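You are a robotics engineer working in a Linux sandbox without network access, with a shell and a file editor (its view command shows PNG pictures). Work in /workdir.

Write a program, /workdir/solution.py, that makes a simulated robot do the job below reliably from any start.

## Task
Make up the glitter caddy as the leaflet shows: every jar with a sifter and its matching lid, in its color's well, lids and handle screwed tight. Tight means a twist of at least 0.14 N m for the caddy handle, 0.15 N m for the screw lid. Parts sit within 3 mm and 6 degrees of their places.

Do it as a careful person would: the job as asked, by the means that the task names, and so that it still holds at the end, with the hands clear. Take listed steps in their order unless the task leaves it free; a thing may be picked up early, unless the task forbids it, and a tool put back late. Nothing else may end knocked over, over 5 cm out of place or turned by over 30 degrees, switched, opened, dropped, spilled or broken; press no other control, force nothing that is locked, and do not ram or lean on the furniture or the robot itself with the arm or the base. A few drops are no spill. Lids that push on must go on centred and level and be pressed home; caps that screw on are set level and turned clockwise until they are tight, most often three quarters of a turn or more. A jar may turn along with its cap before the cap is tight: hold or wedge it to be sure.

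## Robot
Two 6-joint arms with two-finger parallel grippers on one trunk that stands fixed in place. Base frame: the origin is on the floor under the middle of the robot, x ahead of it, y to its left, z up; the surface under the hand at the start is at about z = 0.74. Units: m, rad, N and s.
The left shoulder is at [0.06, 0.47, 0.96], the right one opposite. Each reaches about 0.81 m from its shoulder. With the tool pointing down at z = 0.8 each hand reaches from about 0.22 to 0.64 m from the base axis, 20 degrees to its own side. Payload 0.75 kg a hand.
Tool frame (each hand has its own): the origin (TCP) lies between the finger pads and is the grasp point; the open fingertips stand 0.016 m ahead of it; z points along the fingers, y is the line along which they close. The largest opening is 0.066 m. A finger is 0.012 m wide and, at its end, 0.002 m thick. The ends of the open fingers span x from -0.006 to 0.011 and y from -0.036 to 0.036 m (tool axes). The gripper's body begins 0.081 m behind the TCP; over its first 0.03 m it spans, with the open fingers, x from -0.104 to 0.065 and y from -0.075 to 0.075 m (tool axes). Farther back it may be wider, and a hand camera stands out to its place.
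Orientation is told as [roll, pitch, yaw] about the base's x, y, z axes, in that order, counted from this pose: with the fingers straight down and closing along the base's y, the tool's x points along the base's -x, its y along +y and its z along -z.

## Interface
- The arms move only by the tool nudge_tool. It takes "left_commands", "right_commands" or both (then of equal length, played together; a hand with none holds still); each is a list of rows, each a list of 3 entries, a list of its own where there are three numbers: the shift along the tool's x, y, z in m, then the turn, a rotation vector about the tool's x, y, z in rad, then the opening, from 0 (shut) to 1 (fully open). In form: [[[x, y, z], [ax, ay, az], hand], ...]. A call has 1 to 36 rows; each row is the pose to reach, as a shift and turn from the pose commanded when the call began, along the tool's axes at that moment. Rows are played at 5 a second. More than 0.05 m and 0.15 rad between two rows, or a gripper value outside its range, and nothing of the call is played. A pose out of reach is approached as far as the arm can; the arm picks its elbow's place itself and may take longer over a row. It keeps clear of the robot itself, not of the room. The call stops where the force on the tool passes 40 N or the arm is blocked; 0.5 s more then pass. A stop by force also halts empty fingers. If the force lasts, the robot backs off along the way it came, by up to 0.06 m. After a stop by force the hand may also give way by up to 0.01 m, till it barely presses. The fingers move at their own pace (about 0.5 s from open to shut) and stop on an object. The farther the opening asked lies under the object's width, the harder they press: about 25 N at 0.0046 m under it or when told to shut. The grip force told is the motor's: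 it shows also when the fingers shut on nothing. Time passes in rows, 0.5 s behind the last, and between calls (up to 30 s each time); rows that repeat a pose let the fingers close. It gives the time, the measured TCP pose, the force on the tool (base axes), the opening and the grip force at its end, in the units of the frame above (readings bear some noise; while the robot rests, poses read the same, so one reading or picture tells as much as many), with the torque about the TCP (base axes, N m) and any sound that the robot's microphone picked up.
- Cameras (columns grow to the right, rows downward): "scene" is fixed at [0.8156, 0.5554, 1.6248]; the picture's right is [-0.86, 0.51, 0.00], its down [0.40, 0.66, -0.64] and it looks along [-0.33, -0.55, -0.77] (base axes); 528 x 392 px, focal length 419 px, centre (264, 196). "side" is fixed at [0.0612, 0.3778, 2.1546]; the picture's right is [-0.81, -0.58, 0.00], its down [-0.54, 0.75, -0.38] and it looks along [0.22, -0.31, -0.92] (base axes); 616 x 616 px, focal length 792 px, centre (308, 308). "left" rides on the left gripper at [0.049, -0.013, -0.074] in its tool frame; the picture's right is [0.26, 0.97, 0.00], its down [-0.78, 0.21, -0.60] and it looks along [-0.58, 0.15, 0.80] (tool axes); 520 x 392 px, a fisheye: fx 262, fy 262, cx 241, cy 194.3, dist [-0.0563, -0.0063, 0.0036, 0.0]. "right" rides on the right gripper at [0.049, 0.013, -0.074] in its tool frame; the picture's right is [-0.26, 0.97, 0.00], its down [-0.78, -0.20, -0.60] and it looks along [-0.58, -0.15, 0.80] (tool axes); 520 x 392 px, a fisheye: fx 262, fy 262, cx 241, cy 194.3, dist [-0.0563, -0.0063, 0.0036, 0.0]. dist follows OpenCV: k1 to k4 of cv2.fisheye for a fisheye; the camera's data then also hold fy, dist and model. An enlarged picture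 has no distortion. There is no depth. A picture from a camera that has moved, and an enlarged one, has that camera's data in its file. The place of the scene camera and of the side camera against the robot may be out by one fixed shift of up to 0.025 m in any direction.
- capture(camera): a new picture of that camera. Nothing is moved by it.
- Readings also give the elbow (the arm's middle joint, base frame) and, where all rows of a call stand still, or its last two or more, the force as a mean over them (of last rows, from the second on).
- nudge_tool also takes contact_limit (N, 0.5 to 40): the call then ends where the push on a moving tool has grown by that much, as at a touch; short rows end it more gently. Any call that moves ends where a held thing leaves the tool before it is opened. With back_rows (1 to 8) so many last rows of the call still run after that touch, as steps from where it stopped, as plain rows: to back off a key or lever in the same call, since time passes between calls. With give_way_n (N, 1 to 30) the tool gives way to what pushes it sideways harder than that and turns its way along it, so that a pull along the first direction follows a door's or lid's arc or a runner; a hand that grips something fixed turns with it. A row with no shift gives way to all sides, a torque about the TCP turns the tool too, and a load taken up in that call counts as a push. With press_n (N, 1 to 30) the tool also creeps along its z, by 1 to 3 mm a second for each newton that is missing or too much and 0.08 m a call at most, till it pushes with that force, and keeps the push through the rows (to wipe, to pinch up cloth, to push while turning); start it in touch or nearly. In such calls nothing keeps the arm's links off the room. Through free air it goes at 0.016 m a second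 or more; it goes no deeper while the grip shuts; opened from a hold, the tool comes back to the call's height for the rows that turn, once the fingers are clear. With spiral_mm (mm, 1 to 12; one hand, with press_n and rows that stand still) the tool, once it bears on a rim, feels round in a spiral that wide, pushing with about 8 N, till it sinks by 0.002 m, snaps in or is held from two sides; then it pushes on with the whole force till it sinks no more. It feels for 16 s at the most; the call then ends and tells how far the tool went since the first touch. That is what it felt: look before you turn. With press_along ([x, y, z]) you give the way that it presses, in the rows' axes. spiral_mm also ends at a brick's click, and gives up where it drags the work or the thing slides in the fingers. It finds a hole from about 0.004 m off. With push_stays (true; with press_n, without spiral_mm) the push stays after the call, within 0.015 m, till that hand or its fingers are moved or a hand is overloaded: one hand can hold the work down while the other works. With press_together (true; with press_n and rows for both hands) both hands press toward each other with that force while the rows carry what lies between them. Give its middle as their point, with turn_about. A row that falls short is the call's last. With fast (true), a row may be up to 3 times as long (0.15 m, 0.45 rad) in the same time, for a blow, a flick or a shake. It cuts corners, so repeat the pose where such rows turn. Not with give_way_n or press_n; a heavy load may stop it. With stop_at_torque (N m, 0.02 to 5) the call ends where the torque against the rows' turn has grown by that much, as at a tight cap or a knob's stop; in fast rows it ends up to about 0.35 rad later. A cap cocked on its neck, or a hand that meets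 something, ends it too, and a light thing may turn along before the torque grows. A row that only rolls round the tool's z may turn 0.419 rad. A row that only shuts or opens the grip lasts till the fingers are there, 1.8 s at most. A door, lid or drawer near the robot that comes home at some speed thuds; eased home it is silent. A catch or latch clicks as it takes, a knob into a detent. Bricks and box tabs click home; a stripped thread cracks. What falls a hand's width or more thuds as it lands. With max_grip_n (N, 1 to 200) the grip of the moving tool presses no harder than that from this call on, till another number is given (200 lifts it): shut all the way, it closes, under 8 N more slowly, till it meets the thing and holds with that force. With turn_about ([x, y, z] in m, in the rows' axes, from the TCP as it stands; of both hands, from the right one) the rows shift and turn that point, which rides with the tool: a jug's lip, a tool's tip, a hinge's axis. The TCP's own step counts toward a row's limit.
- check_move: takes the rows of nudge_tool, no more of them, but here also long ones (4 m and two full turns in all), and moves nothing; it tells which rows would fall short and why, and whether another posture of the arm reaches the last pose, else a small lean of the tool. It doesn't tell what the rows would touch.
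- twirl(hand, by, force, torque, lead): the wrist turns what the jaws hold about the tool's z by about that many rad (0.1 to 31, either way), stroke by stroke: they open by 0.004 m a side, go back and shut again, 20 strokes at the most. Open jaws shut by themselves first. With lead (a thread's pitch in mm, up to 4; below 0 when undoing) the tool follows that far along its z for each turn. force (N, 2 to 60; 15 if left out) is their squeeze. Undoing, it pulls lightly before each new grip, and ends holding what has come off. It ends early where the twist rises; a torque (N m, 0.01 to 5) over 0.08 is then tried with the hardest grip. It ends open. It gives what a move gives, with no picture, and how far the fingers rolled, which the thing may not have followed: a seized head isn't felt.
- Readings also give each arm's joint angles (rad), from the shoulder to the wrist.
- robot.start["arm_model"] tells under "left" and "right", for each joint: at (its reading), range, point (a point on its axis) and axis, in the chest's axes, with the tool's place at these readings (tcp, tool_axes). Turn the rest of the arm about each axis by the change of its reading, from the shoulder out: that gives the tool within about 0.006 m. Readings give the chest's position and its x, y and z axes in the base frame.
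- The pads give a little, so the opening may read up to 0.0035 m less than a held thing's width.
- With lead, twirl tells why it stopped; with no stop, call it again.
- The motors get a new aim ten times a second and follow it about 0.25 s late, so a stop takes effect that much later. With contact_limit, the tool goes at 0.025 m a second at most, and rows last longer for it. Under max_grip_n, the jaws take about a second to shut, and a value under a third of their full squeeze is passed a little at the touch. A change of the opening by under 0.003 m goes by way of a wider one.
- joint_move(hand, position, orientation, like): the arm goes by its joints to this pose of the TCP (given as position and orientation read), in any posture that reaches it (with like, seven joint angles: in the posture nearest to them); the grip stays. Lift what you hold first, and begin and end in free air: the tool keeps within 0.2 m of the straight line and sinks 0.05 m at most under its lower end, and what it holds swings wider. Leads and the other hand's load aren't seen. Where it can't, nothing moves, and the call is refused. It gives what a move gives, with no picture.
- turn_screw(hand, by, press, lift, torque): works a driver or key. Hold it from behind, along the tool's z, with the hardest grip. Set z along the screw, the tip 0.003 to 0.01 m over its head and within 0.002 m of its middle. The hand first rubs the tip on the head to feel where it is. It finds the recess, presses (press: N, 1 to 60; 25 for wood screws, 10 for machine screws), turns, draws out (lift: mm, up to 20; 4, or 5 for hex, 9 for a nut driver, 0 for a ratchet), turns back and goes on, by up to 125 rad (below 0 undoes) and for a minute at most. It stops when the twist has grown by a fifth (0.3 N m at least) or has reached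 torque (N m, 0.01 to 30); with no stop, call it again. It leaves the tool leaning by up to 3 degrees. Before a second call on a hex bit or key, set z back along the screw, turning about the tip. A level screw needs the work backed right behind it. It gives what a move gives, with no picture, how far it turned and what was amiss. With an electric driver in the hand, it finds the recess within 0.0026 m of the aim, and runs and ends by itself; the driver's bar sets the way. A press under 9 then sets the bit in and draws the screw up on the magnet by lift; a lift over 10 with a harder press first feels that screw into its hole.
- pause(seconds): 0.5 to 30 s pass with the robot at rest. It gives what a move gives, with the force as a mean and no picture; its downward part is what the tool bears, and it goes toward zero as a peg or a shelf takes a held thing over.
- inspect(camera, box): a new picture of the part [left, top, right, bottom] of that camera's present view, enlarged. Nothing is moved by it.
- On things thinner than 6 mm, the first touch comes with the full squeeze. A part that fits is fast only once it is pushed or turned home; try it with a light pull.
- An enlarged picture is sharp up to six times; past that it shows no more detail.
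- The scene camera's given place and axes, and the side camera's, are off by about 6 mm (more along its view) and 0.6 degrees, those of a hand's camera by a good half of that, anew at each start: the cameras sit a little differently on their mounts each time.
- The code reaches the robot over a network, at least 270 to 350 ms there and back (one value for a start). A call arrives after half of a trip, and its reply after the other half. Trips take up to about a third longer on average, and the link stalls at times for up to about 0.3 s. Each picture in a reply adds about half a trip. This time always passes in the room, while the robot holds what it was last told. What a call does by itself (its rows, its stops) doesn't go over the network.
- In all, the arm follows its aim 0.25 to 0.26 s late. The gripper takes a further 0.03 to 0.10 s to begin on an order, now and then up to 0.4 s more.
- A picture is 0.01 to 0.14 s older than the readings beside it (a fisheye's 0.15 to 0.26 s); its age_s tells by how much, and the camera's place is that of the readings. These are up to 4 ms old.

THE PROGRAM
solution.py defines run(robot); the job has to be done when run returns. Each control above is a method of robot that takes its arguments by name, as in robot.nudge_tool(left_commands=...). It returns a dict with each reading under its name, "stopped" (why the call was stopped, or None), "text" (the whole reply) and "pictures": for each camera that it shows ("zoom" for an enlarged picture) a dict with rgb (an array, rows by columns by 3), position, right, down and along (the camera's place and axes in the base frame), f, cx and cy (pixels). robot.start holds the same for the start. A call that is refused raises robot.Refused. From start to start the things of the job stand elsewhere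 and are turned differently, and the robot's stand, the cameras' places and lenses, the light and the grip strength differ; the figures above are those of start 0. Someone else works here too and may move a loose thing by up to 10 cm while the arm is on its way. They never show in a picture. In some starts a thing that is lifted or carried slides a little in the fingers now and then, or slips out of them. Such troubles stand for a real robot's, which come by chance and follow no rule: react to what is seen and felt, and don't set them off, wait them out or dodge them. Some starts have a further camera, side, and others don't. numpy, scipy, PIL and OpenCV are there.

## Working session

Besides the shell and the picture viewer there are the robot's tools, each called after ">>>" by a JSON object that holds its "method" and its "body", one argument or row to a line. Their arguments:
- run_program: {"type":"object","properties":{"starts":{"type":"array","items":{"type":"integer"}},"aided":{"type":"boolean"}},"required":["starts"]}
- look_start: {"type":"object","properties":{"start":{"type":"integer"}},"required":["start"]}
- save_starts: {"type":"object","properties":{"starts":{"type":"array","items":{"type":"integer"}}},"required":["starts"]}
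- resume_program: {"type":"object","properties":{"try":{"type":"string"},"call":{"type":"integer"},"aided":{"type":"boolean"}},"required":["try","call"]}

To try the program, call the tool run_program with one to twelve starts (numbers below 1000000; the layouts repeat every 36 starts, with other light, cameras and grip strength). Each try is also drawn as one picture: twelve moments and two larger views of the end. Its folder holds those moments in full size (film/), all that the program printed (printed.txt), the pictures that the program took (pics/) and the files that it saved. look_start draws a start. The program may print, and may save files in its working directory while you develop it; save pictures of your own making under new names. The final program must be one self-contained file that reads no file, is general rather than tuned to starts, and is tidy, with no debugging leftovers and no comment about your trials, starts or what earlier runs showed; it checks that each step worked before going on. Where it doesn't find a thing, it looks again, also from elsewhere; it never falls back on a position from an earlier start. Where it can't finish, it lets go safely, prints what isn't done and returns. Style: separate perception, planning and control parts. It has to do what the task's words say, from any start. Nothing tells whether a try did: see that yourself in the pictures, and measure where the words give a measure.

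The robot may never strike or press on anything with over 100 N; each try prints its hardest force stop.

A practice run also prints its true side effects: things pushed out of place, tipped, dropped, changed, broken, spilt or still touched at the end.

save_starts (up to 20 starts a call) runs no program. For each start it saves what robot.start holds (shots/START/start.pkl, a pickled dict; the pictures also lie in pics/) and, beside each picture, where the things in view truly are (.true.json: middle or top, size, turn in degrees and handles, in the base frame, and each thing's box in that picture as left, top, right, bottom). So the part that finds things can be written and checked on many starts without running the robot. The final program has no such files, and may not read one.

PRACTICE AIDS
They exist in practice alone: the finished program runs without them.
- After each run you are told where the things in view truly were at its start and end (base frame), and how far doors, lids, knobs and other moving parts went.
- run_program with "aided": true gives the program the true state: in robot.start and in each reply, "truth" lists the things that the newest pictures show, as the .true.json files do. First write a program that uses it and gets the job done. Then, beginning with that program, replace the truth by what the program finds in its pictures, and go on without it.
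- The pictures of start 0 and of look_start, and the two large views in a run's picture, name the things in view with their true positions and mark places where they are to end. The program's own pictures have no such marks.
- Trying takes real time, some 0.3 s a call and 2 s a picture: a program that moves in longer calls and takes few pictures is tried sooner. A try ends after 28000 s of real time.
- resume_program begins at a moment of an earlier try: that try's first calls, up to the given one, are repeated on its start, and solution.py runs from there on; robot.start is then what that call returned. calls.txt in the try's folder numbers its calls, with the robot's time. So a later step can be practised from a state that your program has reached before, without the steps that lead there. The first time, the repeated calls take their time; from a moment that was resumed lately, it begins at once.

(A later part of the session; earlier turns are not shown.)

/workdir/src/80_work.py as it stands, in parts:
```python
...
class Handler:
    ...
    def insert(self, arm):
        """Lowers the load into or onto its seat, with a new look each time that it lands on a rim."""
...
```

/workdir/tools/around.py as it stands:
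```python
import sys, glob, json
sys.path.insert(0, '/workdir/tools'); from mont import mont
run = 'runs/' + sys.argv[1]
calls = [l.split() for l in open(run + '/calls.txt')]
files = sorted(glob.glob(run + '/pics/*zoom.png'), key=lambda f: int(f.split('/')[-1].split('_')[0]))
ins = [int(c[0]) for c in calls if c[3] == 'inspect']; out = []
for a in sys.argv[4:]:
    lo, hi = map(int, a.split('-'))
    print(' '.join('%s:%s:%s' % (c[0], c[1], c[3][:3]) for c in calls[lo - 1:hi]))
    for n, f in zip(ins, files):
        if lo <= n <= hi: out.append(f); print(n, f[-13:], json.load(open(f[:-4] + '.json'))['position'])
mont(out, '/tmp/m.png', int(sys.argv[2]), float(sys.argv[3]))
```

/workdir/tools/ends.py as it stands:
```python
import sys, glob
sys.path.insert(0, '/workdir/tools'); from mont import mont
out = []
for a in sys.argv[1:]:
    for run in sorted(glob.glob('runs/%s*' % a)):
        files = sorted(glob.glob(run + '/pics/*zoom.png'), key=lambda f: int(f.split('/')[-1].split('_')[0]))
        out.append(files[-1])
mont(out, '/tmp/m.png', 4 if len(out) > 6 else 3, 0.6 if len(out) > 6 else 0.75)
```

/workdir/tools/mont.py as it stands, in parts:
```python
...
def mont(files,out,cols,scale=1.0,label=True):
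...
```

>>> {"method": "run_program", "body": {
  "starts": [820417,161803,57721,414213,732050,236067]
}}

```text
start 820417: the program ran to its end; ended at 1566 s after 784 calls; force stops 0; side effects: none; picture: runs/065_start820417/film.png
truly, at the start (base frame, m): caddy base middle [0.536, -0.05, 0.765], turned -90.0 degrees; sifter middle [0.634, 0.151, 0.756], turned -127.0 degrees; sealed glitter jar middle [0.518, 0.376, 0.776], turned -121.0 degrees; sifter middle [0.326, -0.257, 0.753], turned 94.0 degrees; sealed glitter jar middle [0.313, 0.284, 0.772], turned 153.0 degrees; sifter middle [0.365, 0.195, 0.756], turned -134.0 degrees; sealed glitter jar middle [0.393, 0.431, 0.762], turned -3.0 degrees; sifter middle [0.387, -0.094, 0.756], turned -86.0 degrees; sealed glitter jar middle [0.491, 0.236, 0.776], turned 21.0 degrees; sifter middle [0.446, -0.216, 0.756], turned 141.0 degrees; sealed glitter jar middle [0.539, 0.134, 0.776], turned -153.0 degrees; caddy handle middle [0.654, -0.388, 0.804], turned -5.0 degrees; screw lid middle [0.371, -0.359, 0.759], turned -28.0 degrees; screw lid middle [0.518, -0.403, 0.759], turned 63.0 degrees; screw lid middle [0.566, -0.325, 0.759], turned -140.0 degrees; screw lid middle [0.644, -0.47, 0.759], turned -67.0 degrees
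truly, at the end (base frame, m): caddy base middle [0.424, -0.118, 0.765], turned -93.0 degrees; sifter middle [0.44, -0.059, 0.812], turned -40.0 degrees; sealed glitter jar middle [0.481, -0.121, 0.782], turned -37.0 degrees; sifter middle [0.367, -0.15, 0.812], turned -168.0 degrees; sealed glitter jar middle [0.44, -0.059, 0.782], turned 41.0 degrees; sifter middle [0.37, -0.079, 0.812], turned 86.0 degrees; sealed glitter jar middle [0.369, -0.079, 0.782], turned 38.0 degrees; sifter middle [0.435, -0.176, 0.812], turned 37.0 degrees; sealed glitter jar middle [0.367, -0.15, 0.782], turned -6.0 degrees; sifter middle [0.481, -0.12, 0.812], turned -75.0 degrees; sealed glitter jar middle [0.435, -0.177, 0.782], turned 71.0 degrees; caddy handle middle [0.418, -0.118, 0.826], turned -53.0 degrees; screw lid middle [0.481, -0.121, 0.811], turned -175.0 degrees; screw lid middle [0.44, -0.059, 0.811], turned -87.0 degrees; screw lid middle [0.369, -0.079, 0.811], turned 79.0 degrees; screw lid middle [0.367, -0.15, 0.811], turned -176.0 degrees

start 161803: the program ran to its end; ended at 1393 s after 711 calls; force stops 0; side effects: none; picture: runs/065_start161803/film.png
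truly, at the start (base frame, m): caddy base middle [0.525, -0.138, 0.765], turned -8.0 degrees; sifter middle [0.604, 0.143, 0.756], turned 83.0 degrees; sealed glitter jar middle [0.366, 0.324, 0.776], turned -91.0 degrees; sifter middle [0.302, 0.12, 0.748], turned 63.0 degrees; sealed glitter jar middle [0.365, 0.208, 0.776], turned 127.0 degrees; sifter middle [0.375, 0.006, 0.756], turned 156.0 degrees; sealed glitter jar middle [0.526, 0.318, 0.776], turned 71.0 degrees; sifter middle [0.519, 0.018, 0.756], turned -7.0 degrees; sealed glitter jar middle [0.462, 0.108, 0.776], turned -143.0 degrees; sifter middle [0.314, -0.274, 0.748], turned -121.0 degrees; sealed glitter jar middle [0.587, 0.23, 0.776], turned -55.0 degrees; caddy handle middle [0.462, -0.505, 0.804], turned 115.0 degrees; screw lid middle [0.389, -0.483, 0.759], turned -126.0 degrees; screw lid middle [0.557, -0.504, 0.759], turned -8.0 degrees; screw lid middle [0.359, -0.067, 0.759], turned -166.0 degrees; screw lid middle [0.634, -0.344, 0.759], turned -125.0 degrees
truly, at the end (base frame, m): caddy base middle [0.434, -0.116, 0.765], turned -17.0 degrees; sifter middle [0.383, -0.157, 0.812], turned 92.0 degrees; sealed glitter jar middle [0.451, -0.061, 0.782], turned 3.0 degrees; sifter middle [0.382, -0.084, 0.812], turned 173.0 degrees; sealed glitter jar middle [0.382, -0.084, 0.782], turned -137.0 degrees; sifter middle [0.451, -0.061, 0.812], turned 28.0 degrees; sealed glitter jar middle [0.383, -0.157, 0.782], turned -40.0 degrees; sifter middle [0.495, -0.12, 0.812], turned 124.0 degrees; sealed glitter jar middle [0.452, -0.179, 0.782], turned 148.0 degrees; sifter middle [0.452, -0.178, 0.812], turned 79.0 degrees; sealed glitter jar middle [0.495, -0.12, 0.782], turned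 42.0 degrees; caddy handle middle [0.432, -0.121, 0.826], turned -40.0 degrees; screw lid middle [0.451, -0.061, 0.811], turned -145.0 degrees; screw lid middle [0.382, -0.084, 0.811], turned -142.0 degrees; screw lid middle [0.383, -0.157, 0.811], turned 60.0 degrees; screw lid middle [0.452, -0.179, 0.811], turned 176.0 degrees

start 57721: the program ran to its end; ended at 1534 s after 787 calls; force stops 0; side effects: none; picture: runs/065_start57721/film.png
truly, at the start (base frame, m): caddy base middle [0.536, -0.05, 0.765], turned -90.0 degrees; sifter middle [0.634, 0.151, 0.756], turned -127.0 degrees; sealed glitter jar middle [0.518, 0.376, 0.776], turned -121.0 degrees; sifter middle [0.326, -0.257, 0.753], turned 94.0 degrees; sealed glitter jar middle [0.313, 0.284, 0.772], turned 153.0 degrees; sifter middle [0.365, 0.195, 0.756], turned -134.0 degrees; sealed glitter jar middle [0.393, 0.431, 0.762], turned -3.0 degrees; sifter middle [0.387, -0.094, 0.756], turned -86.0 degrees; sealed glitter jar middle [0.491, 0.236, 0.776], turned 21.0 degrees; sifter middle [0.446, -0.216, 0.756], turned 141.0 degrees; sealed glitter jar middle [0.539, 0.134, 0.776], turned -153.0 degrees; caddy handle middle [0.654, -0.388, 0.804], turned -5.0 degrees; screw lid middle [0.371, -0.359, 0.759], turned -28.0 degrees; screw lid middle [0.518, -0.403, 0.759], turned 63.0 degrees; screw lid middle [0.566, -0.325, 0.759], turned -140.0 degrees; screw lid middle [0.644, -0.47, 0.759], turned -67.0 degrees
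truly, at the end (base frame, m): caddy base middle [0.425, -0.116, 0.765], turned -89.0 degrees; sifter middle [0.437, -0.057, 0.812], turned -46.0 degrees; sealed glitter jar middle [0.481, -0.115, 0.782], turned -51.0 degrees; sifter middle [0.37, -0.152, 0.812], turned 61.0 degrees; sealed glitter jar middle [0.437, -0.056, 0.782], turned 42.0 degrees; sifter middle [0.368, -0.08, 0.812], turned 9.0 degrees; sealed glitter jar middle [0.368, -0.079, 0.782], turned 65.0 degrees; sifter middle [0.44, -0.174, 0.812], turned 83.0 degrees; sealed glitter jar middle [0.37, -0.152, 0.782], turned -134.0 degrees; sifter middle [0.481, -0.114, 0.812], turned -91.0 degrees; sealed glitter jar middle [0.44, -0.174, 0.782], turned 8.0 degrees; caddy handle middle [0.419, -0.116, 0.826], turned -144.0 degrees; screw lid middle [0.481, -0.115, 0.811], turned -175.0 degrees; screw lid middle [0.437, -0.056, 0.811], turned -87.0 degrees; screw lid middle [0.368, -0.079, 0.811], turned 69.0 degrees; screw lid middle [0.37, -0.152, 0.811], turned 11.0 degrees

start 414213: the program ran to its end; ended at 1472 s after 755 calls; force stops 0; side effects: none; picture: runs/065_start414213/film.png
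truly, at the start (base frame, m): caddy base middle [0.486, 0.0, 0.765], turned -90.0 degrees; sifter middle [0.465, 0.129, 0.756], turned 89.0 degrees; sealed glitter jar middle [0.524, 0.409, 0.776], turned 58.0 degrees; sifter middle [0.449, -0.147, 0.756], turned 83.0 degrees; sealed glitter jar middle [0.467, 0.484, 0.768], turned -82.0 degrees; sifter middle [0.3, -0.298, 0.756], turned 132.0 degrees; sealed glitter jar middle [0.326, 0.444, 0.773], turned -131.0 degrees; sifter middle [0.278, -0.085, 0.753], turned -14.0 degrees; sealed glitter jar middle [0.473, 0.211, 0.776], turned 159.0 degrees; sifter middle [0.589, -0.157, 0.756], turned -129.0 degrees; sealed glitter jar middle [0.27, 0.278, 0.773], turned -79.0 degrees; caddy handle middle [0.647, -0.363, 0.794], turned -110.0 degrees; screw lid middle [0.347, -0.435, 0.758], turned -62.0 degrees; screw lid middle [0.585, -0.267, 0.759], turned 73.0 degrees; screw lid middle [0.327, -0.221, 0.759], turned -131.0 degrees; screw lid middle [0.536, -0.412, 0.759], turned -1.0 degrees
truly, at the end (base frame, m): caddy base middle [0.385, -0.078, 0.765], turned -93.0 degrees; sifter middle [0.331, -0.037, 0.812], turned 52.0 degrees; sealed glitter jar middle [0.442, -0.08, 0.782], turned 101.0 degrees; sifter middle [0.326, -0.11, 0.812], turned 88.0 degrees; sealed glitter jar middle [0.402, -0.019, 0.782], turned -120.0 degrees; sifter middle [0.442, -0.081, 0.812], turned -4.0 degrees; sealed glitter jar middle [0.331, -0.037, 0.782], turned 131.0 degrees; sifter middle [0.403, -0.019, 0.812], turned 56.0 degrees; sealed glitter jar middle [0.327, -0.11, 0.782], turned 133.0 degrees; sifter middle [0.394, -0.136, 0.812], turned -141.0 degrees; sealed glitter jar middle [0.395, -0.136, 0.782], turned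 -76.0 degrees; caddy handle middle [0.379, -0.078, 0.826], turned 163.0 degrees; screw lid middle [0.442, -0.08, 0.811], turned -69.0 degrees; screw lid middle [0.402, -0.019, 0.811], turned 176.0 degrees; screw lid middle [0.331, -0.037, 0.811], turned -70.0 degrees; screw lid middle [0.327, -0.11, 0.811], turned 56.0 degrees

start 732050: the program ran to its end; ended at 1507 s after 779 calls; force stops 0; side effects: none; picture: runs/065_start732050/film.png
truly, at the start (base frame, m): caddy base middle [0.536, -0.05, 0.765], turned -90.0 degrees; sifter middle [0.379, 0.319, 0.756], turned 24.0 degrees; sealed glitter jar middle [0.483, 0.362, 0.776], turned 135.0 degrees; sifter middle [0.524, 0.208, 0.756], turned 31.0 degrees; sealed glitter jar middle [0.47, 0.138, 0.776], turned 123.0 degrees; sifter middle [0.36, -0.007, 0.756], turned -47.0 degrees; sealed glitter jar middle [0.578, 0.362, 0.776], turned 17.0 degrees; sifter middle [0.539, 0.11, 0.756], turned -108.0 degrees; sealed glitter jar middle [0.32, 0.25, 0.773], turned -62.0 degrees; sifter middle [0.587, -0.464, 0.756], turned -46.0 degrees; sealed glitter jar middle [0.427, 0.25, 0.776], turned -15.0 degrees; caddy handle middle [0.633, -0.339, 0.804], turned 92.0 degrees; screw lid middle [0.605, -0.275, 0.759], turned -89.0 degrees; screw lid middle [0.327, -0.323, 0.757], turned -14.0 degrees; screw lid middle [0.48, -0.226, 0.759], turned 55.0 degrees; screw lid middle [0.357, -0.256, 0.759], turned 97.0 degrees
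truly, at the end (base frame, m): caddy base middle [0.437, -0.121, 0.765], turned -92.0 degrees; sifter middle [0.383, -0.082, 0.812], turned 13.0 degrees; sealed glitter jar middle [0.493, -0.122, 0.782], turned -135.0 degrees; sifter middle [0.453, -0.063, 0.812], turned -85.0 degrees; sealed glitter jar middle [0.452, -0.062, 0.782], turned 37.0 degrees; sifter middle [0.38, -0.155, 0.812], turned 74.0 degrees; sealed glitter jar middle [0.383, -0.082, 0.782], turned -145.0 degrees; sifter middle [0.493, -0.122, 0.812], turned 10.0 degrees; sealed glitter jar middle [0.38, -0.155, 0.782], turned -164.0 degrees; sifter middle [0.449, -0.179, 0.812], turned 73.0 degrees; sealed glitter jar middle [0.449, -0.179, 0.782], turned 28.0 degrees; caddy handle middle [0.431, -0.121, 0.826], turned 42.0 degrees; screw lid middle [0.493, -0.122, 0.811], turned 175.0 degrees; screw lid middle [0.452, -0.062, 0.811], turned -136.0 degrees; screw lid middle [0.383, -0.082, 0.811], turned 143.0 degrees; screw lid middle [0.38, -0.155, 0.811], turned -57.0 degrees

start 236067: the program ran to its end; ended at 1414 s after 688 calls; force stops 0; side effects: none; picture: runs/065_start236067/film.png
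truly, at the start (base frame, m): caddy base middle [0.536, -0.05, 0.765], turned -90.0 degrees; sifter middle [0.442, 0.279, 0.756], turned 89.0 degrees; sealed glitter jar middle [0.314, 0.124, 0.772], turned -91.0 degrees; sifter middle [0.325, -0.122, 0.752], turned -142.0 degrees; sealed glitter jar middle [0.315, 0.208, 0.772], turned -160.0 degrees; sifter middle [0.366, 0.028, 0.756], turned -162.0 degrees; sealed glitter jar middle [0.471, 0.357, 0.776], turned 87.0 degrees; sifter middle [0.396, -0.329, 0.756], turned -55.0 degrees; sealed glitter jar middle [0.526, 0.125, 0.776], turned 127.0 degrees; sifter middle [0.323, -0.265, 0.752], turned 82.0 degrees; sealed glitter jar middle [0.615, 0.315, 0.776], turned 167.0 degrees; caddy handle middle [0.337, -0.403, 0.804], turned 86.0 degrees; screw lid middle [0.48, -0.404, 0.759], turned 117.0 degrees; screw lid middle [0.43, -0.485, 0.758], turned -86.0 degrees; screw lid middle [0.594, -0.348, 0.759], turned 1.0 degrees; screw lid middle [0.505, -0.244, 0.759], turned -5.0 degrees
truly, at the end (base frame, m): caddy base middle [0.426, -0.12, 0.765], turned -93.0 degrees; sifter middle [0.371, -0.079, 0.812], turned -164.0 degrees; sealed glitter jar middle [0.482, -0.122, 0.782], turned 11.0 degrees; sifter middle [0.437, -0.178, 0.812], turned -40.0 degrees; sealed glitter jar middle [0.442, -0.06, 0.782], turned 101.0 degrees; sifter middle [0.442, -0.06, 0.812], turned -38.0 degrees; sealed glitter jar middle [0.371, -0.08, 0.782], turned 177.0 degrees; sifter middle [0.481, -0.121, 0.812], turned 95.0 degrees; sealed glitter jar middle [0.368, -0.152, 0.782], turned -139.0 degrees; sifter middle [0.368, -0.152, 0.812], turned -169.0 degrees; sealed glitter jar middle [0.436, -0.178, 0.782], turned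 -109.0 degrees; caddy handle middle [0.42, -0.12, 0.826], turned -85.0 degrees; screw lid middle [0.482, -0.122, 0.811], turned -25.0 degrees; screw lid middle [0.442, -0.06, 0.811], turned -166.0 degrees; screw lid middle [0.371, -0.08, 0.811], turned -153.0 degrees; screw lid middle [0.368, -0.152, 0.811], turned -162.0 degrees
```

>>> {"method": "run_program", "body": {
  "starts": [645751,316227,462,88013,905538,1379]
}}

```text
start 645751: the program ran to its end; ended at 1326 s after 693 calls; force stops 0; side effects: none; picture: runs/066_start645751/film.png
truly, at the start (base frame, m): caddy base middle [0.525, -0.138, 0.765], turned -8.0 degrees; sifter middle [0.604, 0.143, 0.756], turned 83.0 degrees; sealed glitter jar middle [0.366, 0.324, 0.776], turned -91.0 degrees; sifter middle [0.302, 0.12, 0.748], turned 63.0 degrees; sealed glitter jar middle [0.365, 0.208, 0.776], turned 127.0 degrees; sifter middle [0.375, 0.006, 0.756], turned 156.0 degrees; sealed glitter jar middle [0.526, 0.318, 0.776], turned 71.0 degrees; sifter middle [0.519, 0.018, 0.756], turned -7.0 degrees; sealed glitter jar middle [0.462, 0.108, 0.776], turned -143.0 degrees; sifter middle [0.314, -0.274, 0.748], turned -121.0 degrees; sealed glitter jar middle [0.587, 0.23, 0.776], turned -55.0 degrees; caddy handle middle [0.462, -0.505, 0.804], turned 115.0 degrees; screw lid middle [0.389, -0.483, 0.759], turned -126.0 degrees; screw lid middle [0.557, -0.504, 0.759], turned -8.0 degrees; screw lid middle [0.359, -0.067, 0.759], turned -166.0 degrees; screw lid middle [0.634, -0.344, 0.759], turned -125.0 degrees
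truly, at the end (base frame, m): caddy base middle [0.427, -0.11, 0.765], turned -11.0 degrees; sifter middle [0.381, -0.156, 0.812], turned 177.0 degrees; sealed glitter jar middle [0.439, -0.053, 0.782], turned -16.0 degrees; sifter middle [0.372, -0.084, 0.812], turned -173.0 degrees; sealed glitter jar middle [0.372, -0.083, 0.782], turned -122.0 degrees; sifter middle [0.439, -0.054, 0.812], turned -85.0 degrees; sealed glitter jar middle [0.381, -0.156, 0.782], turned 35.0 degrees; sifter middle [0.488, -0.106, 0.812], turned 122.0 degrees; sealed glitter jar middle [0.453, -0.17, 0.782], turned -39.0 degrees; sifter middle [0.453, -0.17, 0.812], turned -116.0 degrees; sealed glitter jar middle [0.488, -0.106, 0.782], turned -31.0 degrees; caddy handle middle [0.426, -0.115, 0.826], turned -41.0 degrees; screw lid middle [0.439, -0.053, 0.811], turned 102.0 degrees; screw lid middle [0.372, -0.083, 0.811], turned -129.0 degrees; screw lid middle [0.381, -0.156, 0.811], turned 154.0 degrees; screw lid middle [0.453, -0.17, 0.811], turned -30.0 degrees

start 316227: the program ran to its end; ended at 1545 s after 775 calls; force stops 0; side effects: none; picture: runs/066_start316227/film.png
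truly, at the start (base frame, m): caddy base middle [0.486, 0.0, 0.765], turned -90.0 degrees; sifter middle [0.557, 0.223, 0.756], turned -4.0 degrees; sealed glitter jar middle [0.472, 0.137, 0.776], turned 79.0 degrees; sifter middle [0.289, 0.196, 0.756], turned -6.0 degrees; sealed glitter jar middle [0.431, 0.48, 0.762], turned 5.0 degrees; sifter middle [0.314, 0.268, 0.756], turned 109.0 degrees; sealed glitter jar middle [0.55, 0.161, 0.776], turned -166.0 degrees; sifter middle [0.555, -0.267, 0.756], turned -18.0 degrees; sealed glitter jar middle [0.542, 0.406, 0.776], turned -102.0 degrees; sifter middle [0.289, -0.141, 0.756], turned 45.0 degrees; sealed glitter jar middle [0.629, 0.26, 0.773], turned -7.0 degrees; caddy handle middle [0.596, -0.159, 0.804], turned 93.0 degrees; screw lid middle [0.605, -0.43, 0.756], turned 16.0 degrees; screw lid middle [0.423, -0.209, 0.759], turned -98.0 degrees; screw lid middle [0.434, -0.41, 0.759], turned 2.0 degrees; screw lid middle [0.474, -0.311, 0.759], turned 116.0 degrees
truly, at the end (base frame, m): caddy base middle [0.388, -0.073, 0.765], turned -91.0 degrees; sifter middle [0.331, -0.107, 0.812], turned -28.0 degrees; sealed glitter jar middle [0.444, -0.074, 0.782], turned -166.0 degrees; sifter middle [0.403, -0.013, 0.812], turned -139.0 degrees; sealed glitter jar middle [0.403, -0.014, 0.782], turned 137.0 degrees; sifter middle [0.333, -0.034, 0.812], turned -150.0 degrees; sealed glitter jar middle [0.333, -0.035, 0.782], turned -48.0 degrees; sifter middle [0.4, -0.131, 0.812], turned 178.0 degrees; sealed glitter jar middle [0.331, -0.107, 0.782], turned -157.0 degrees; sifter middle [0.443, -0.074, 0.812], turned 161.0 degrees; sealed glitter jar middle [0.4, -0.131, 0.782], turned 130.0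 degrees; caddy handle middle [0.382, -0.073, 0.826], turned -153.0 degrees; screw lid middle [0.444, -0.074, 0.811], turned 114.0 degrees; screw lid middle [0.403, -0.014, 0.811], turned -72.0 degrees; screw lid middle [0.333, -0.035, 0.811], turned -127.0 degrees; screw lid middle [0.331, -0.107, 0.811], turned -155.0 degrees

start 462: the program ran to its end; ended at 1495 s after 805 calls; force stops 0; side effects: none; picture: runs/066_start462/film.png
truly, at the start (base frame, m): caddy base middle [0.513, -0.064, 0.765], turned 175.0 degrees; sifter middle [0.426, 0.277, 0.756], turned 119.0 degrees; sealed glitter jar middle [0.632, 0.261, 0.776], turned 59.0 degrees; sifter middle [0.494, 0.113, 0.756], turned 119.0 degrees; sealed glitter jar middle [0.407, 0.363, 0.776], turned -1.0 degrees; sifter middle [0.314, -0.009, 0.748], turned 31.0 degrees; sealed glitter jar middle [0.315, 0.345, 0.772], turned 2.0 degrees; sifter middle [0.336, -0.21, 0.756], turned -54.0 degrees; sealed glitter jar middle [0.558, 0.199, 0.776], turned -81.0 degrees; sifter middle [0.323, -0.142, 0.752], turned 97.0 degrees; sealed glitter jar middle [0.488, 0.213, 0.776], turned -4.0 degrees; caddy handle middle [0.409, -0.199, 0.804], turned 20.0 degrees; screw lid middle [0.491, -0.332, 0.759], turned 134.0 degrees; screw lid middle [0.505, -0.447, 0.759], turned -107.0 degrees; screw lid middle [0.366, -0.458, 0.759], turned 7.0 degrees; screw lid middle [0.515, -0.245, 0.759], turned -150.0 degrees
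truly, at the end (base frame, m): caddy base middle [0.421, -0.116, 0.765], turned 174.0 degrees; sifter middle [0.391, -0.056, 0.812], turned 93.0 degrees; sealed glitter jar middle [0.416, -0.171, 0.782], turned 28.0 degrees; sifter middle [0.361, -0.123, 0.812], turned -135.0 degrees; sealed glitter jar middle [0.478, -0.135, 0.782], turned 98.0 degrees; sifter middle [0.464, -0.063, 0.812], turned 152.0 degrees; sealed glitter jar middle [0.464, -0.063, 0.782], turned -12.0 degrees; sifter middle [0.479, -0.135, 0.812], turned 103.0 degrees; sealed glitter jar middle [0.391, -0.056, 0.782], turned -106.0 degrees; sifter middle [0.416, -0.171, 0.812], turned -166.0 degrees; sealed glitter jar middle [0.361, -0.122, 0.782], turned 83.0 degrees; caddy handle middle [0.422, -0.11, 0.826], turned -78.0 degrees; screw lid middle [0.416, -0.171, 0.811], turned -28.0 degrees; screw lid middle [0.478, -0.135, 0.811], turned 121.0 degrees; screw lid middle [0.464, -0.063, 0.811], turned -119.0 degrees; screw lid middle [0.391, -0.056, 0.811], turned -76.0 degrees

start 88013: the program ran to its end; ended at 1347 s after 673 calls; force stops 0; side effects: none; picture: runs/066_start88013/film.png
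truly, at the start (base frame, m): caddy base middle [0.518, 0.008, 0.765], turned 88.0 degrees; sifter middle [0.291, 0.338, 0.756], turned -123.0 degrees; sealed glitter jar middle [0.407, 0.279, 0.776], turned 29.0 degrees; sifter middle [0.279, 0.049, 0.753], turned 76.0 degrees; sealed glitter jar middle [0.315, 0.249, 0.776], turned 79.0 degrees; sifter middle [0.525, 0.154, 0.756], turned -119.0 degrees; sealed glitter jar middle [0.352, 0.163, 0.776], turned -42.0 degrees; sifter middle [0.275, 0.122, 0.752], turned 145.0 degrees; sealed glitter jar middle [0.443, 0.195, 0.776], turned 97.0 degrees; sifter middle [0.309, -0.347, 0.756], turned 6.0 degrees; sealed glitter jar middle [0.419, 0.419, 0.776], turned 90.0 degrees; caddy handle middle [0.388, -0.231, 0.804], turned 172.0 degrees; screw lid middle [0.461, -0.333, 0.759], turned -153.0 degrees; screw lid middle [0.302, -0.205, 0.759], turned 157.0 degrees; screw lid middle [0.385, -0.387, 0.759], turned -176.0 degrees; screw lid middle [0.571, -0.141, 0.759], turned -104.0 degrees
truly, at the end (base frame, m): caddy base middle [0.374, -0.065, 0.765], turned 86.0 degrees; sifter middle [0.365, -0.005, 0.812], turned 177.0 degrees; sealed glitter jar middle [0.318, -0.059, 0.782], turned 126.0 degrees; sifter middle [0.432, -0.031, 0.812], turned -14.0 degrees; sealed glitter jar middle [0.357, -0.121, 0.782], turned -73.0 degrees; sifter middle [0.357, -0.122, 0.812], turned -151.0 degrees; sealed glitter jar middle [0.428, -0.104, 0.782], turned 148.0 degrees; sifter middle [0.319, -0.06, 0.812], turned -6.0 degrees; sealed glitter jar middle [0.433, -0.031, 0.782], turned 41.0 degrees; sifter middle [0.427, -0.104, 0.812], turned 0.0 degrees; sealed glitter jar middle [0.365, -0.004, 0.782], turned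 21.0 degrees; caddy handle middle [0.38, -0.066, 0.826], turned -15.0 degrees; screw lid middle [0.318, -0.059, 0.811], turned 77.0 degrees; screw lid middle [0.357, -0.121, 0.811], turned -134.0 degrees; screw lid middle [0.428, -0.104, 0.811], turned -112.0 degrees; screw lid middle [0.433, -0.031, 0.811], turned -1.0 degrees

start 905538: the program ran to its end; ended at 1504 s after 786 calls; force stops 0; side effects: none; picture: runs/066_start905538/film.png
truly, at the start (base frame, m): caddy base middle [0.513, -0.064, 0.765], turned 175.0 degrees; sifter middle [0.426, 0.277, 0.756], turned 119.0 degrees; sealed glitter jar middle [0.632, 0.261, 0.776], turned 59.0 degrees; sifter middle [0.494, 0.113, 0.756], turned 119.0 degrees; sealed glitter jar middle [0.407, 0.363, 0.776], turned -1.0 degrees; sifter middle [0.314, -0.009, 0.748], turned 31.0 degrees; sealed glitter jar middle [0.315, 0.345, 0.772], turned 2.0 degrees; sifter middle [0.336, -0.21, 0.756], turned -54.0 degrees; sealed glitter jar middle [0.558, 0.199, 0.776], turned -81.0 degrees; sifter middle [0.323, -0.142, 0.752], turned 97.0 degrees; sealed glitter jar middle [0.488, 0.213, 0.776], turned -4.0 degrees; caddy handle middle [0.409, -0.199, 0.804], turned 20.0 degrees; screw lid middle [0.491, -0.332, 0.759], turned 134.0 degrees; screw lid middle [0.505, -0.447, 0.759], turned -107.0 degrees; screw lid middle [0.366, -0.458, 0.759], turned 7.0 degrees; screw lid middle [0.515, -0.245, 0.759], turned -150.0 degrees
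truly, at the end (base frame, m): caddy base middle [0.419, -0.113, 0.765], turned 175.0 degrees; sifter middle [0.388, -0.054, 0.812], turned 85.0 degrees; sealed glitter jar middle [0.415, -0.167, 0.782], turned -131.0 degrees; sifter middle [0.359, -0.12, 0.812], turned -137.0 degrees; sealed glitter jar middle [0.478, -0.13, 0.782], turned 167.0 degrees; sifter middle [0.461, -0.061, 0.812], turned 7.0 degrees; sealed glitter jar middle [0.46, -0.06, 0.782], turned 79.0 degrees; sifter middle [0.478, -0.13, 0.812], turned 173.0 degrees; sealed glitter jar middle [0.389, -0.053, 0.782], turned -101.0 degrees; sifter middle [0.415, -0.168, 0.812], turned -94.0 degrees; sealed glitter jar middle [0.359, -0.12, 0.782], turned 84.0 degrees; caddy handle middle [0.42, -0.107, 0.826], turned -72.0 degrees; screw lid middle [0.415, -0.167, 0.811], turned 57.0 degrees; screw lid middle [0.478, -0.13, 0.811], turned -170.0 degrees; screw lid middle [0.46, -0.06, 0.811], turned 96.0 degrees; screw lid middle [0.389, -0.053, 0.811], turned -39.0 degrees

start 1379: the program ran to its end; ended at 1620 s after 822 calls; force stops 0; side effects: none; picture: runs/066_start1379/film.png
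truly, at the start (base frame, m): caddy base middle [0.536, -0.05, 0.765], turned -90.0 degrees; sifter middle [0.372, 0.388, 0.753], turned 110.0 degrees; sealed glitter jar middle [0.617, 0.28, 0.776], turned 27.0 degrees; sifter middle [0.569, 0.175, 0.756], turned 50.0 degrees; sealed glitter jar middle [0.467, 0.119, 0.776], turned -135.0 degrees; sifter middle [0.34, -0.117, 0.756], turned -166.0 degrees; sealed glitter jar middle [0.367, 0.234, 0.776], turned 156.0 degrees; sifter middle [0.327, 0.085, 0.753], turned -122.0 degrees; sealed glitter jar middle [0.562, 0.379, 0.776], turned 89.0 degrees; sifter middle [0.391, -0.412, 0.756], turned -13.0 degrees; sealed glitter jar middle [0.607, 0.101, 0.776], turned 103.0 degrees; caddy handle middle [0.611, -0.195, 0.804], turned 7.0 degrees; screw lid middle [0.368, -0.219, 0.759], turned -156.0 degrees; screw lid middle [0.629, -0.474, 0.759], turned 62.0 degrees; screw lid middle [0.501, -0.247, 0.759], turned -114.0 degrees; screw lid middle [0.319, -0.319, 0.756], turned 0.0 degrees
truly, at the end (base frame, m): caddy base middle [0.424, -0.105, 0.765], turned -94.0 degrees; sifter middle [0.37, -0.065, 0.812], turned -11.0 degrees; sealed glitter jar middle [0.481, -0.108, 0.782], turned -129.0 degrees; sifter middle [0.366, -0.136, 0.812], turned 158.0 degrees; sealed glitter jar middle [0.442, -0.047, 0.782], turned 79.0 degrees; sifter middle [0.48, -0.108, 0.812], turned 67.0 degrees; sealed glitter jar middle [0.37, -0.064, 0.782], turned 134.0 degrees; sifter middle [0.442, -0.046, 0.812], turned 78.0 degrees; sealed glitter jar middle [0.366, -0.136, 0.782], turned 80.0 degrees; sifter middle [0.434, -0.163, 0.812], turned 145.0 degrees; sealed glitter jar middle [0.434, -0.164, 0.782], turned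 -151.0 degrees; caddy handle middle [0.418, -0.104, 0.826], turned -177.0 degrees; screw lid middle [0.481, -0.108, 0.811], turned -56.0 degrees; screw lid middle [0.442, -0.047, 0.811], turned 14.0 degrees; screw lid middle [0.37, -0.064, 0.811], turned -49.0 degrees; screw lid middle [0.366, -0.136, 0.811], turned -17.0 degrees
```

```bash
cd /workdir && python tools/ends.py 065 066; cat runs/06[56]_*/printed.txt; grep -c pause runs/06[56]_*/calls.txt | tr '\n' ' '; for r in runs/06[56]_*; do echo $r; awk '{printf "%s", substr($4,1,1)}' $r/calls.txt | sed 's/nnnn*/-/g; s/ni/i/g; s/n//g'; echo; done; md5sum solution.py
```

```text
runs/065_start161803/calls.txt:0 runs/065_start236067/calls.txt:0 runs/065_start414213/calls.txt:0 runs/065_start57721/calls.txt:0 runs/065_start732050/calls.txt:0 runs/065_start820417/calls.txt:0 runs/066_start1379/calls.txt:1 runs/066_start316227/calls.txt:0 runs/066_start462/calls.txt:1 runs/066_start645751/calls.txt:0 runs/066_start88013/calls.txt:0 runs/066_start905538/calls.txt:0 runs/065_start161803
jjiiiiiiiiiiiiiiiiiiiiii-i-ii-ii-j-ii-ii-i-i-ii-ii-ii-ii-ii-i-ii-ii-ii-ii-iiiii-ii-ii-ii-ii-ii-ii-ii-ii-ii-ii-ii-ii-ii-ii-ii-ji-ji-jjii-ii-ji-ji-jjii-ii-ji-ji-jjii-ii-ji-ji-jj-i-jj-i-jjii-ii-ji-ji-jj-i-jj-i-jj-i-jjii-ii-ji-ji-ji-jjiiiii
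runs/065_start236067
jjiiiiiiiiiiiiiiiiiiiiii-iiii-ii-ii-j-i-i-ii-i-i-ii-iiiii-ii-ii-iii-iiiii-ii-iiiiiiiii-iii-ii-ii-ii-ii-i-iiiii-ii-ii-ii-ii-ii-iiiii-i-i-ji-ji-jjii-ii-ji-ji-jjii-ii-ji-ji-jjiiiii-ii-ji-ji-jjii-ii-ji-ji-jjiiiii-ii-ji-ji-ji-jjiiiii
runs/065_start414213
jjiiiiiiiiiiiiiiiiiiiiii-i-ii-ii-ii-iiiii-ii-ii-j-iiiii-ii-i-i-ii-ii-ii-ii-ii-iiiii-ii-iiiii-ii-ii-ii-ii-ii-ii-ii-ii-ii-iiiiiii-ii-ii-ii-ji-ji-jj-i-jjiiiii-i-i-ji-ji-jjii-ii-ji-ji-jj-i-jjii-ii-ji-ji-jj-i-jjii-ii-ji-ji-jj-i-jjiiiii-ii-ii-ii-ji-ji-ji-jjiiiii
runs/065_start57721
jjiiiiiiiiiiiiiiiiiiiiii-i-ii-ii-ii-ii-j-ii-ii-ii-ii-iiiii-ii-ii-ii-ii-ii-i-iiiii-ii-iiiii-ii-iiiii-ii-ii-ii-ii-ii-iiiii-ii-ii-iii-iiiii-ii-ii-ii-i-ii-ii-ji-ji-jj-i-jjii-ii-ji-ji-jjii-ii-ji-ji-jjiiiii-ii-ji-ji-jjiiiii-iii-ii-ii-ji-ji-jj-i-jjii-ii-ji-ji-ji-jjiiiii
runs/065_start732050
jjiiiiiiiiiiiiiiiiiiiiii-i-ii-ii-j-ii-ii-ii-ii-ii-ii-ii-ii-iiiii-iii-iiiii-ii-ii-ii-ii-ii-ii-ii-ii-ii-ii-ii-ii-iii-ii-ii-i-i-ii-iiiii-ii-i-ji-ji-jj-i-jj-i-jjii-ii-ji-ji-jjii-ii-ji-ji-jjii-ii-ji-ji-jj-i-jj-i-jj-i-jjii-ii-ji-ji-jjii-ii-ii-ii-ji-ji-ji-jjiiiii
runs/065_start820417
jjiiiiiiiiiiiiiiiiiiiiii-i-ii-ii-ii-ii-j-ii-ii-iiiiiii-ii-i-iiii-ii-ii-ii-ii-ii-iiiii-ii-iiiii-ii-iiiii-ii-iiiii-ii-ii-ii-ii-ii-iiiiiiiiiiii-ii-ii-ii-ii-iii-iiiii-ii-ii-ii-ii-ii-ji-ji-jjii-ii-ji-ji-jjii-ii-ji-ji-jjiiiii-ii-ji-ji-jjiiiii-ii-ii-ii-ji-ji-jjii-ii-ji-ji-ji-jjiiiii
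runs/066_start1379
jjiiiiiiiiiiiiiiiiiiiiii-i-ii-iiiii-ii-ii-j-ii-pj-iiii-ii-ii-ii-ii-ii-ii-ii-iiiii-ii-i-ii-ii-iiiiii-ii-ii-ii-ii-ii-ii-ii-ii-ii-iiii-i-ii-iiiii-ii-iiiii-ii-iiiii-ii-ji-ji-jjii-ii-ji-ji-jjii-ii-ji-ji-jj-i-jjii-ii-ji-ji-jjiiiii-iiii-iiiiii-ii-ji-ji-jjii-ii-ii-ii-ji-ji-ji-jjiiiii
runs/066_start316227
jjiiiiiiiiiiiiiiiiiiiiii-iiii-ii-ii-j-iiiii-ii-iiiii-ii-iiiii-ii-ii-ii-ii-ii-iiiii-ii-ii-ii-ii-ii-ii-ii-ii-ii-iiiii-ii-ii-ii-ii-ii-ji-ji-jj-i-jjiiiii-ii-ii-ii-ji-ji-jjii-ii-ji-ji-jjii-ii-ii-ii-ji-ji-jj-i-jj-i-jj-i-jjii-ii-ji-ji-jj-i-jjii-i-i-ii-ii-i-ji-ji-ji-jjiiiii
runs/066_start462
jjiiiiiiiiiiiiiiiiiiiiiiii-iiii-ii-iiiii-ii-ii-ii-ii-j-ii-ii-iiiiiii-ii-ii-ii-ii-ii-ii-ii-iiiii-pj-iiiiiii-ii-i-i-ii-ii-ii-ii-ii-ii-ii-ii-ii-ii-ii-iiiii-ii-ii-ii-ii-ii-ji-ji-jjii-ii-ji-ji-jjii-ii-ji-ji-jj-i-jjii-ii-i-i-ji-ji-jjiiiii-ii-ji-ji-jjii-ii-ji-ji-ji-jjiiiii
runs/066_start645751
jjiiiiiiiiiiiiiiiiiiiiii-i-ii-iiiiiii-j-ii-ii-i-i-ii-ii-ii-ii-ii-iiiii-ii-iiiii-ii-ii-ii-ii-ii-i-i-ii-ii-ii-ii-ii-ii-i-i-ii-ii-ii-ii-ji-ji-jjii-ii-i-ji-ji-jjii-ii-ji-ji-jj-i-jjii-ii-ji-ji-jjii-ii-ji-ji-jjii-ii-ji-ji-ji-jjiiiii
runs/066_start88013
jjiiiiiiiiiiiiiiiiiiiiiiiiiiiiiiiii-j-ii-ii-ii-ii-ii-ii-ii-ii-ii-ii-ii-ii-ii-ii-ii-ii-iiii-i-ii-i-iiii-ii-iiiii-ii-ii-ii-ii-ii-ji-jjii-ii-ii-ii-ji-jjii-ii-ji-ji-jj-i-jjii-ii-i-ji-ji-jjii-ii-ji-ji-jj-i-jjii-ii-ji-ji-ji-jjiiiii
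runs/066_start905538
jjiiiiiiiiiiiiiiiiiiiiiiiiiiiiiiiiiiii-ii-iiiii-ii-ii-ii-ii-j-ii-ii-ii-ii-ii-ii-ii-ii-ii-ii-i-iiiii-ii-ii-ii-ii-ii-ii-ii-ii-ii-ii-ii-iiiii-ii-ii-iiii-iiiiii-ii-ii-ii-ji-ji-jj-i-jjii-ii-ji-ji-jjii-ii-ji-ji-jj-i-jjii-ii-ji-ji-jj-i-jj-i-jjiiiii-ii-ji-ji-jjii-ii-ji-ji-ji-jjiiiii
9db4ccec3d4786c873cb7319c851df06  solution.py
```

View /tmp/m.png

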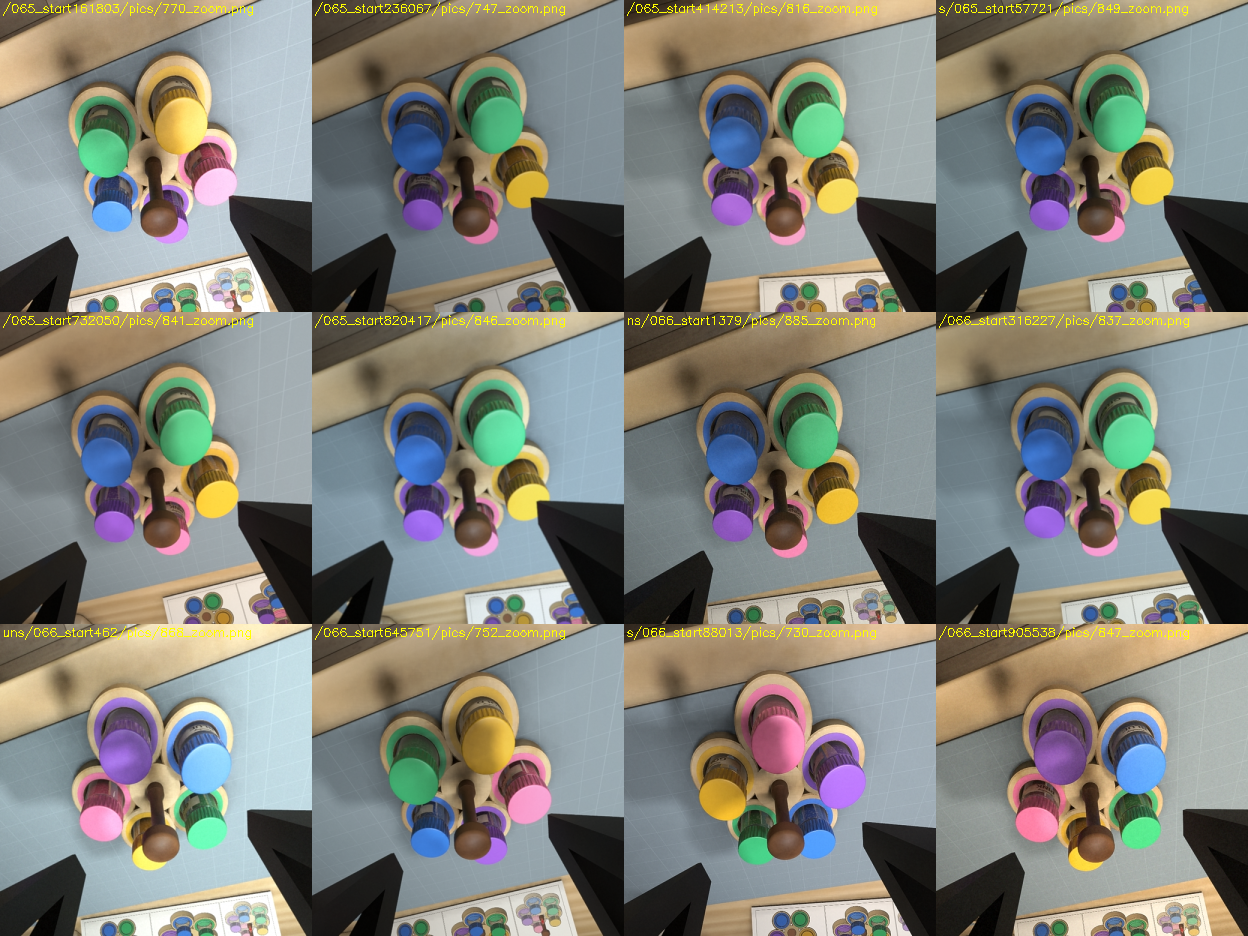

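```bash
cd /workdir && for s in 1379 462; do n=$(grep pause runs/066_start$s/calls.txt | cut -d' ' -f1); python tools/around.py 066_start$s 6 0.4 $((n-12))-$((n+10)) | head -1; cp /tmp/m.png /tmp/m$s.png; done; python -c "
import sys; sys.path.insert(0,'tools'); from mont import mont
mont(['/tmp/m1379.png','/tmp/m462.png'],'/tmp/m.png',1,1.0,False)"
```

```text
105:208.1:nud 106:208.4:ins 107:210.5:nud 108:212.2:nud 109:213.5:nud 110:214.8:nud 111:216.5:nud 112:218.0:nud 113:219.2:nud 114:220.6:nud 115:222.1:nud 116:224.9:nud 117:226.8:pau 118:227.8:joi 119:229.3:nud 120:231.4:nud 121:234.0:nud 122:234.3:ins 123:237.3:nud 124:237.6:ins 125:240.5:nud 126:240.9:ins 127:244.2:nud
244:430.6:ins 245:433.6:nud 246:433.9:ins 247:436.8:nud 248:437.1:ins 249:441.9:nud 250:442.1:ins 251:444.0:nud 252:445.6:nud 253:447.0:nud 254:448.4:nud 255:451.1:nud 256:452.9:pau 257:453.9:joi 258:455.3:nud 259:457.3:nud 260:461.2:nud 261:464.0:nud 262:464.3:ins 263:467.3:nud 264:467.6:ins 265:470.5:nud 266:470.8:ins
```

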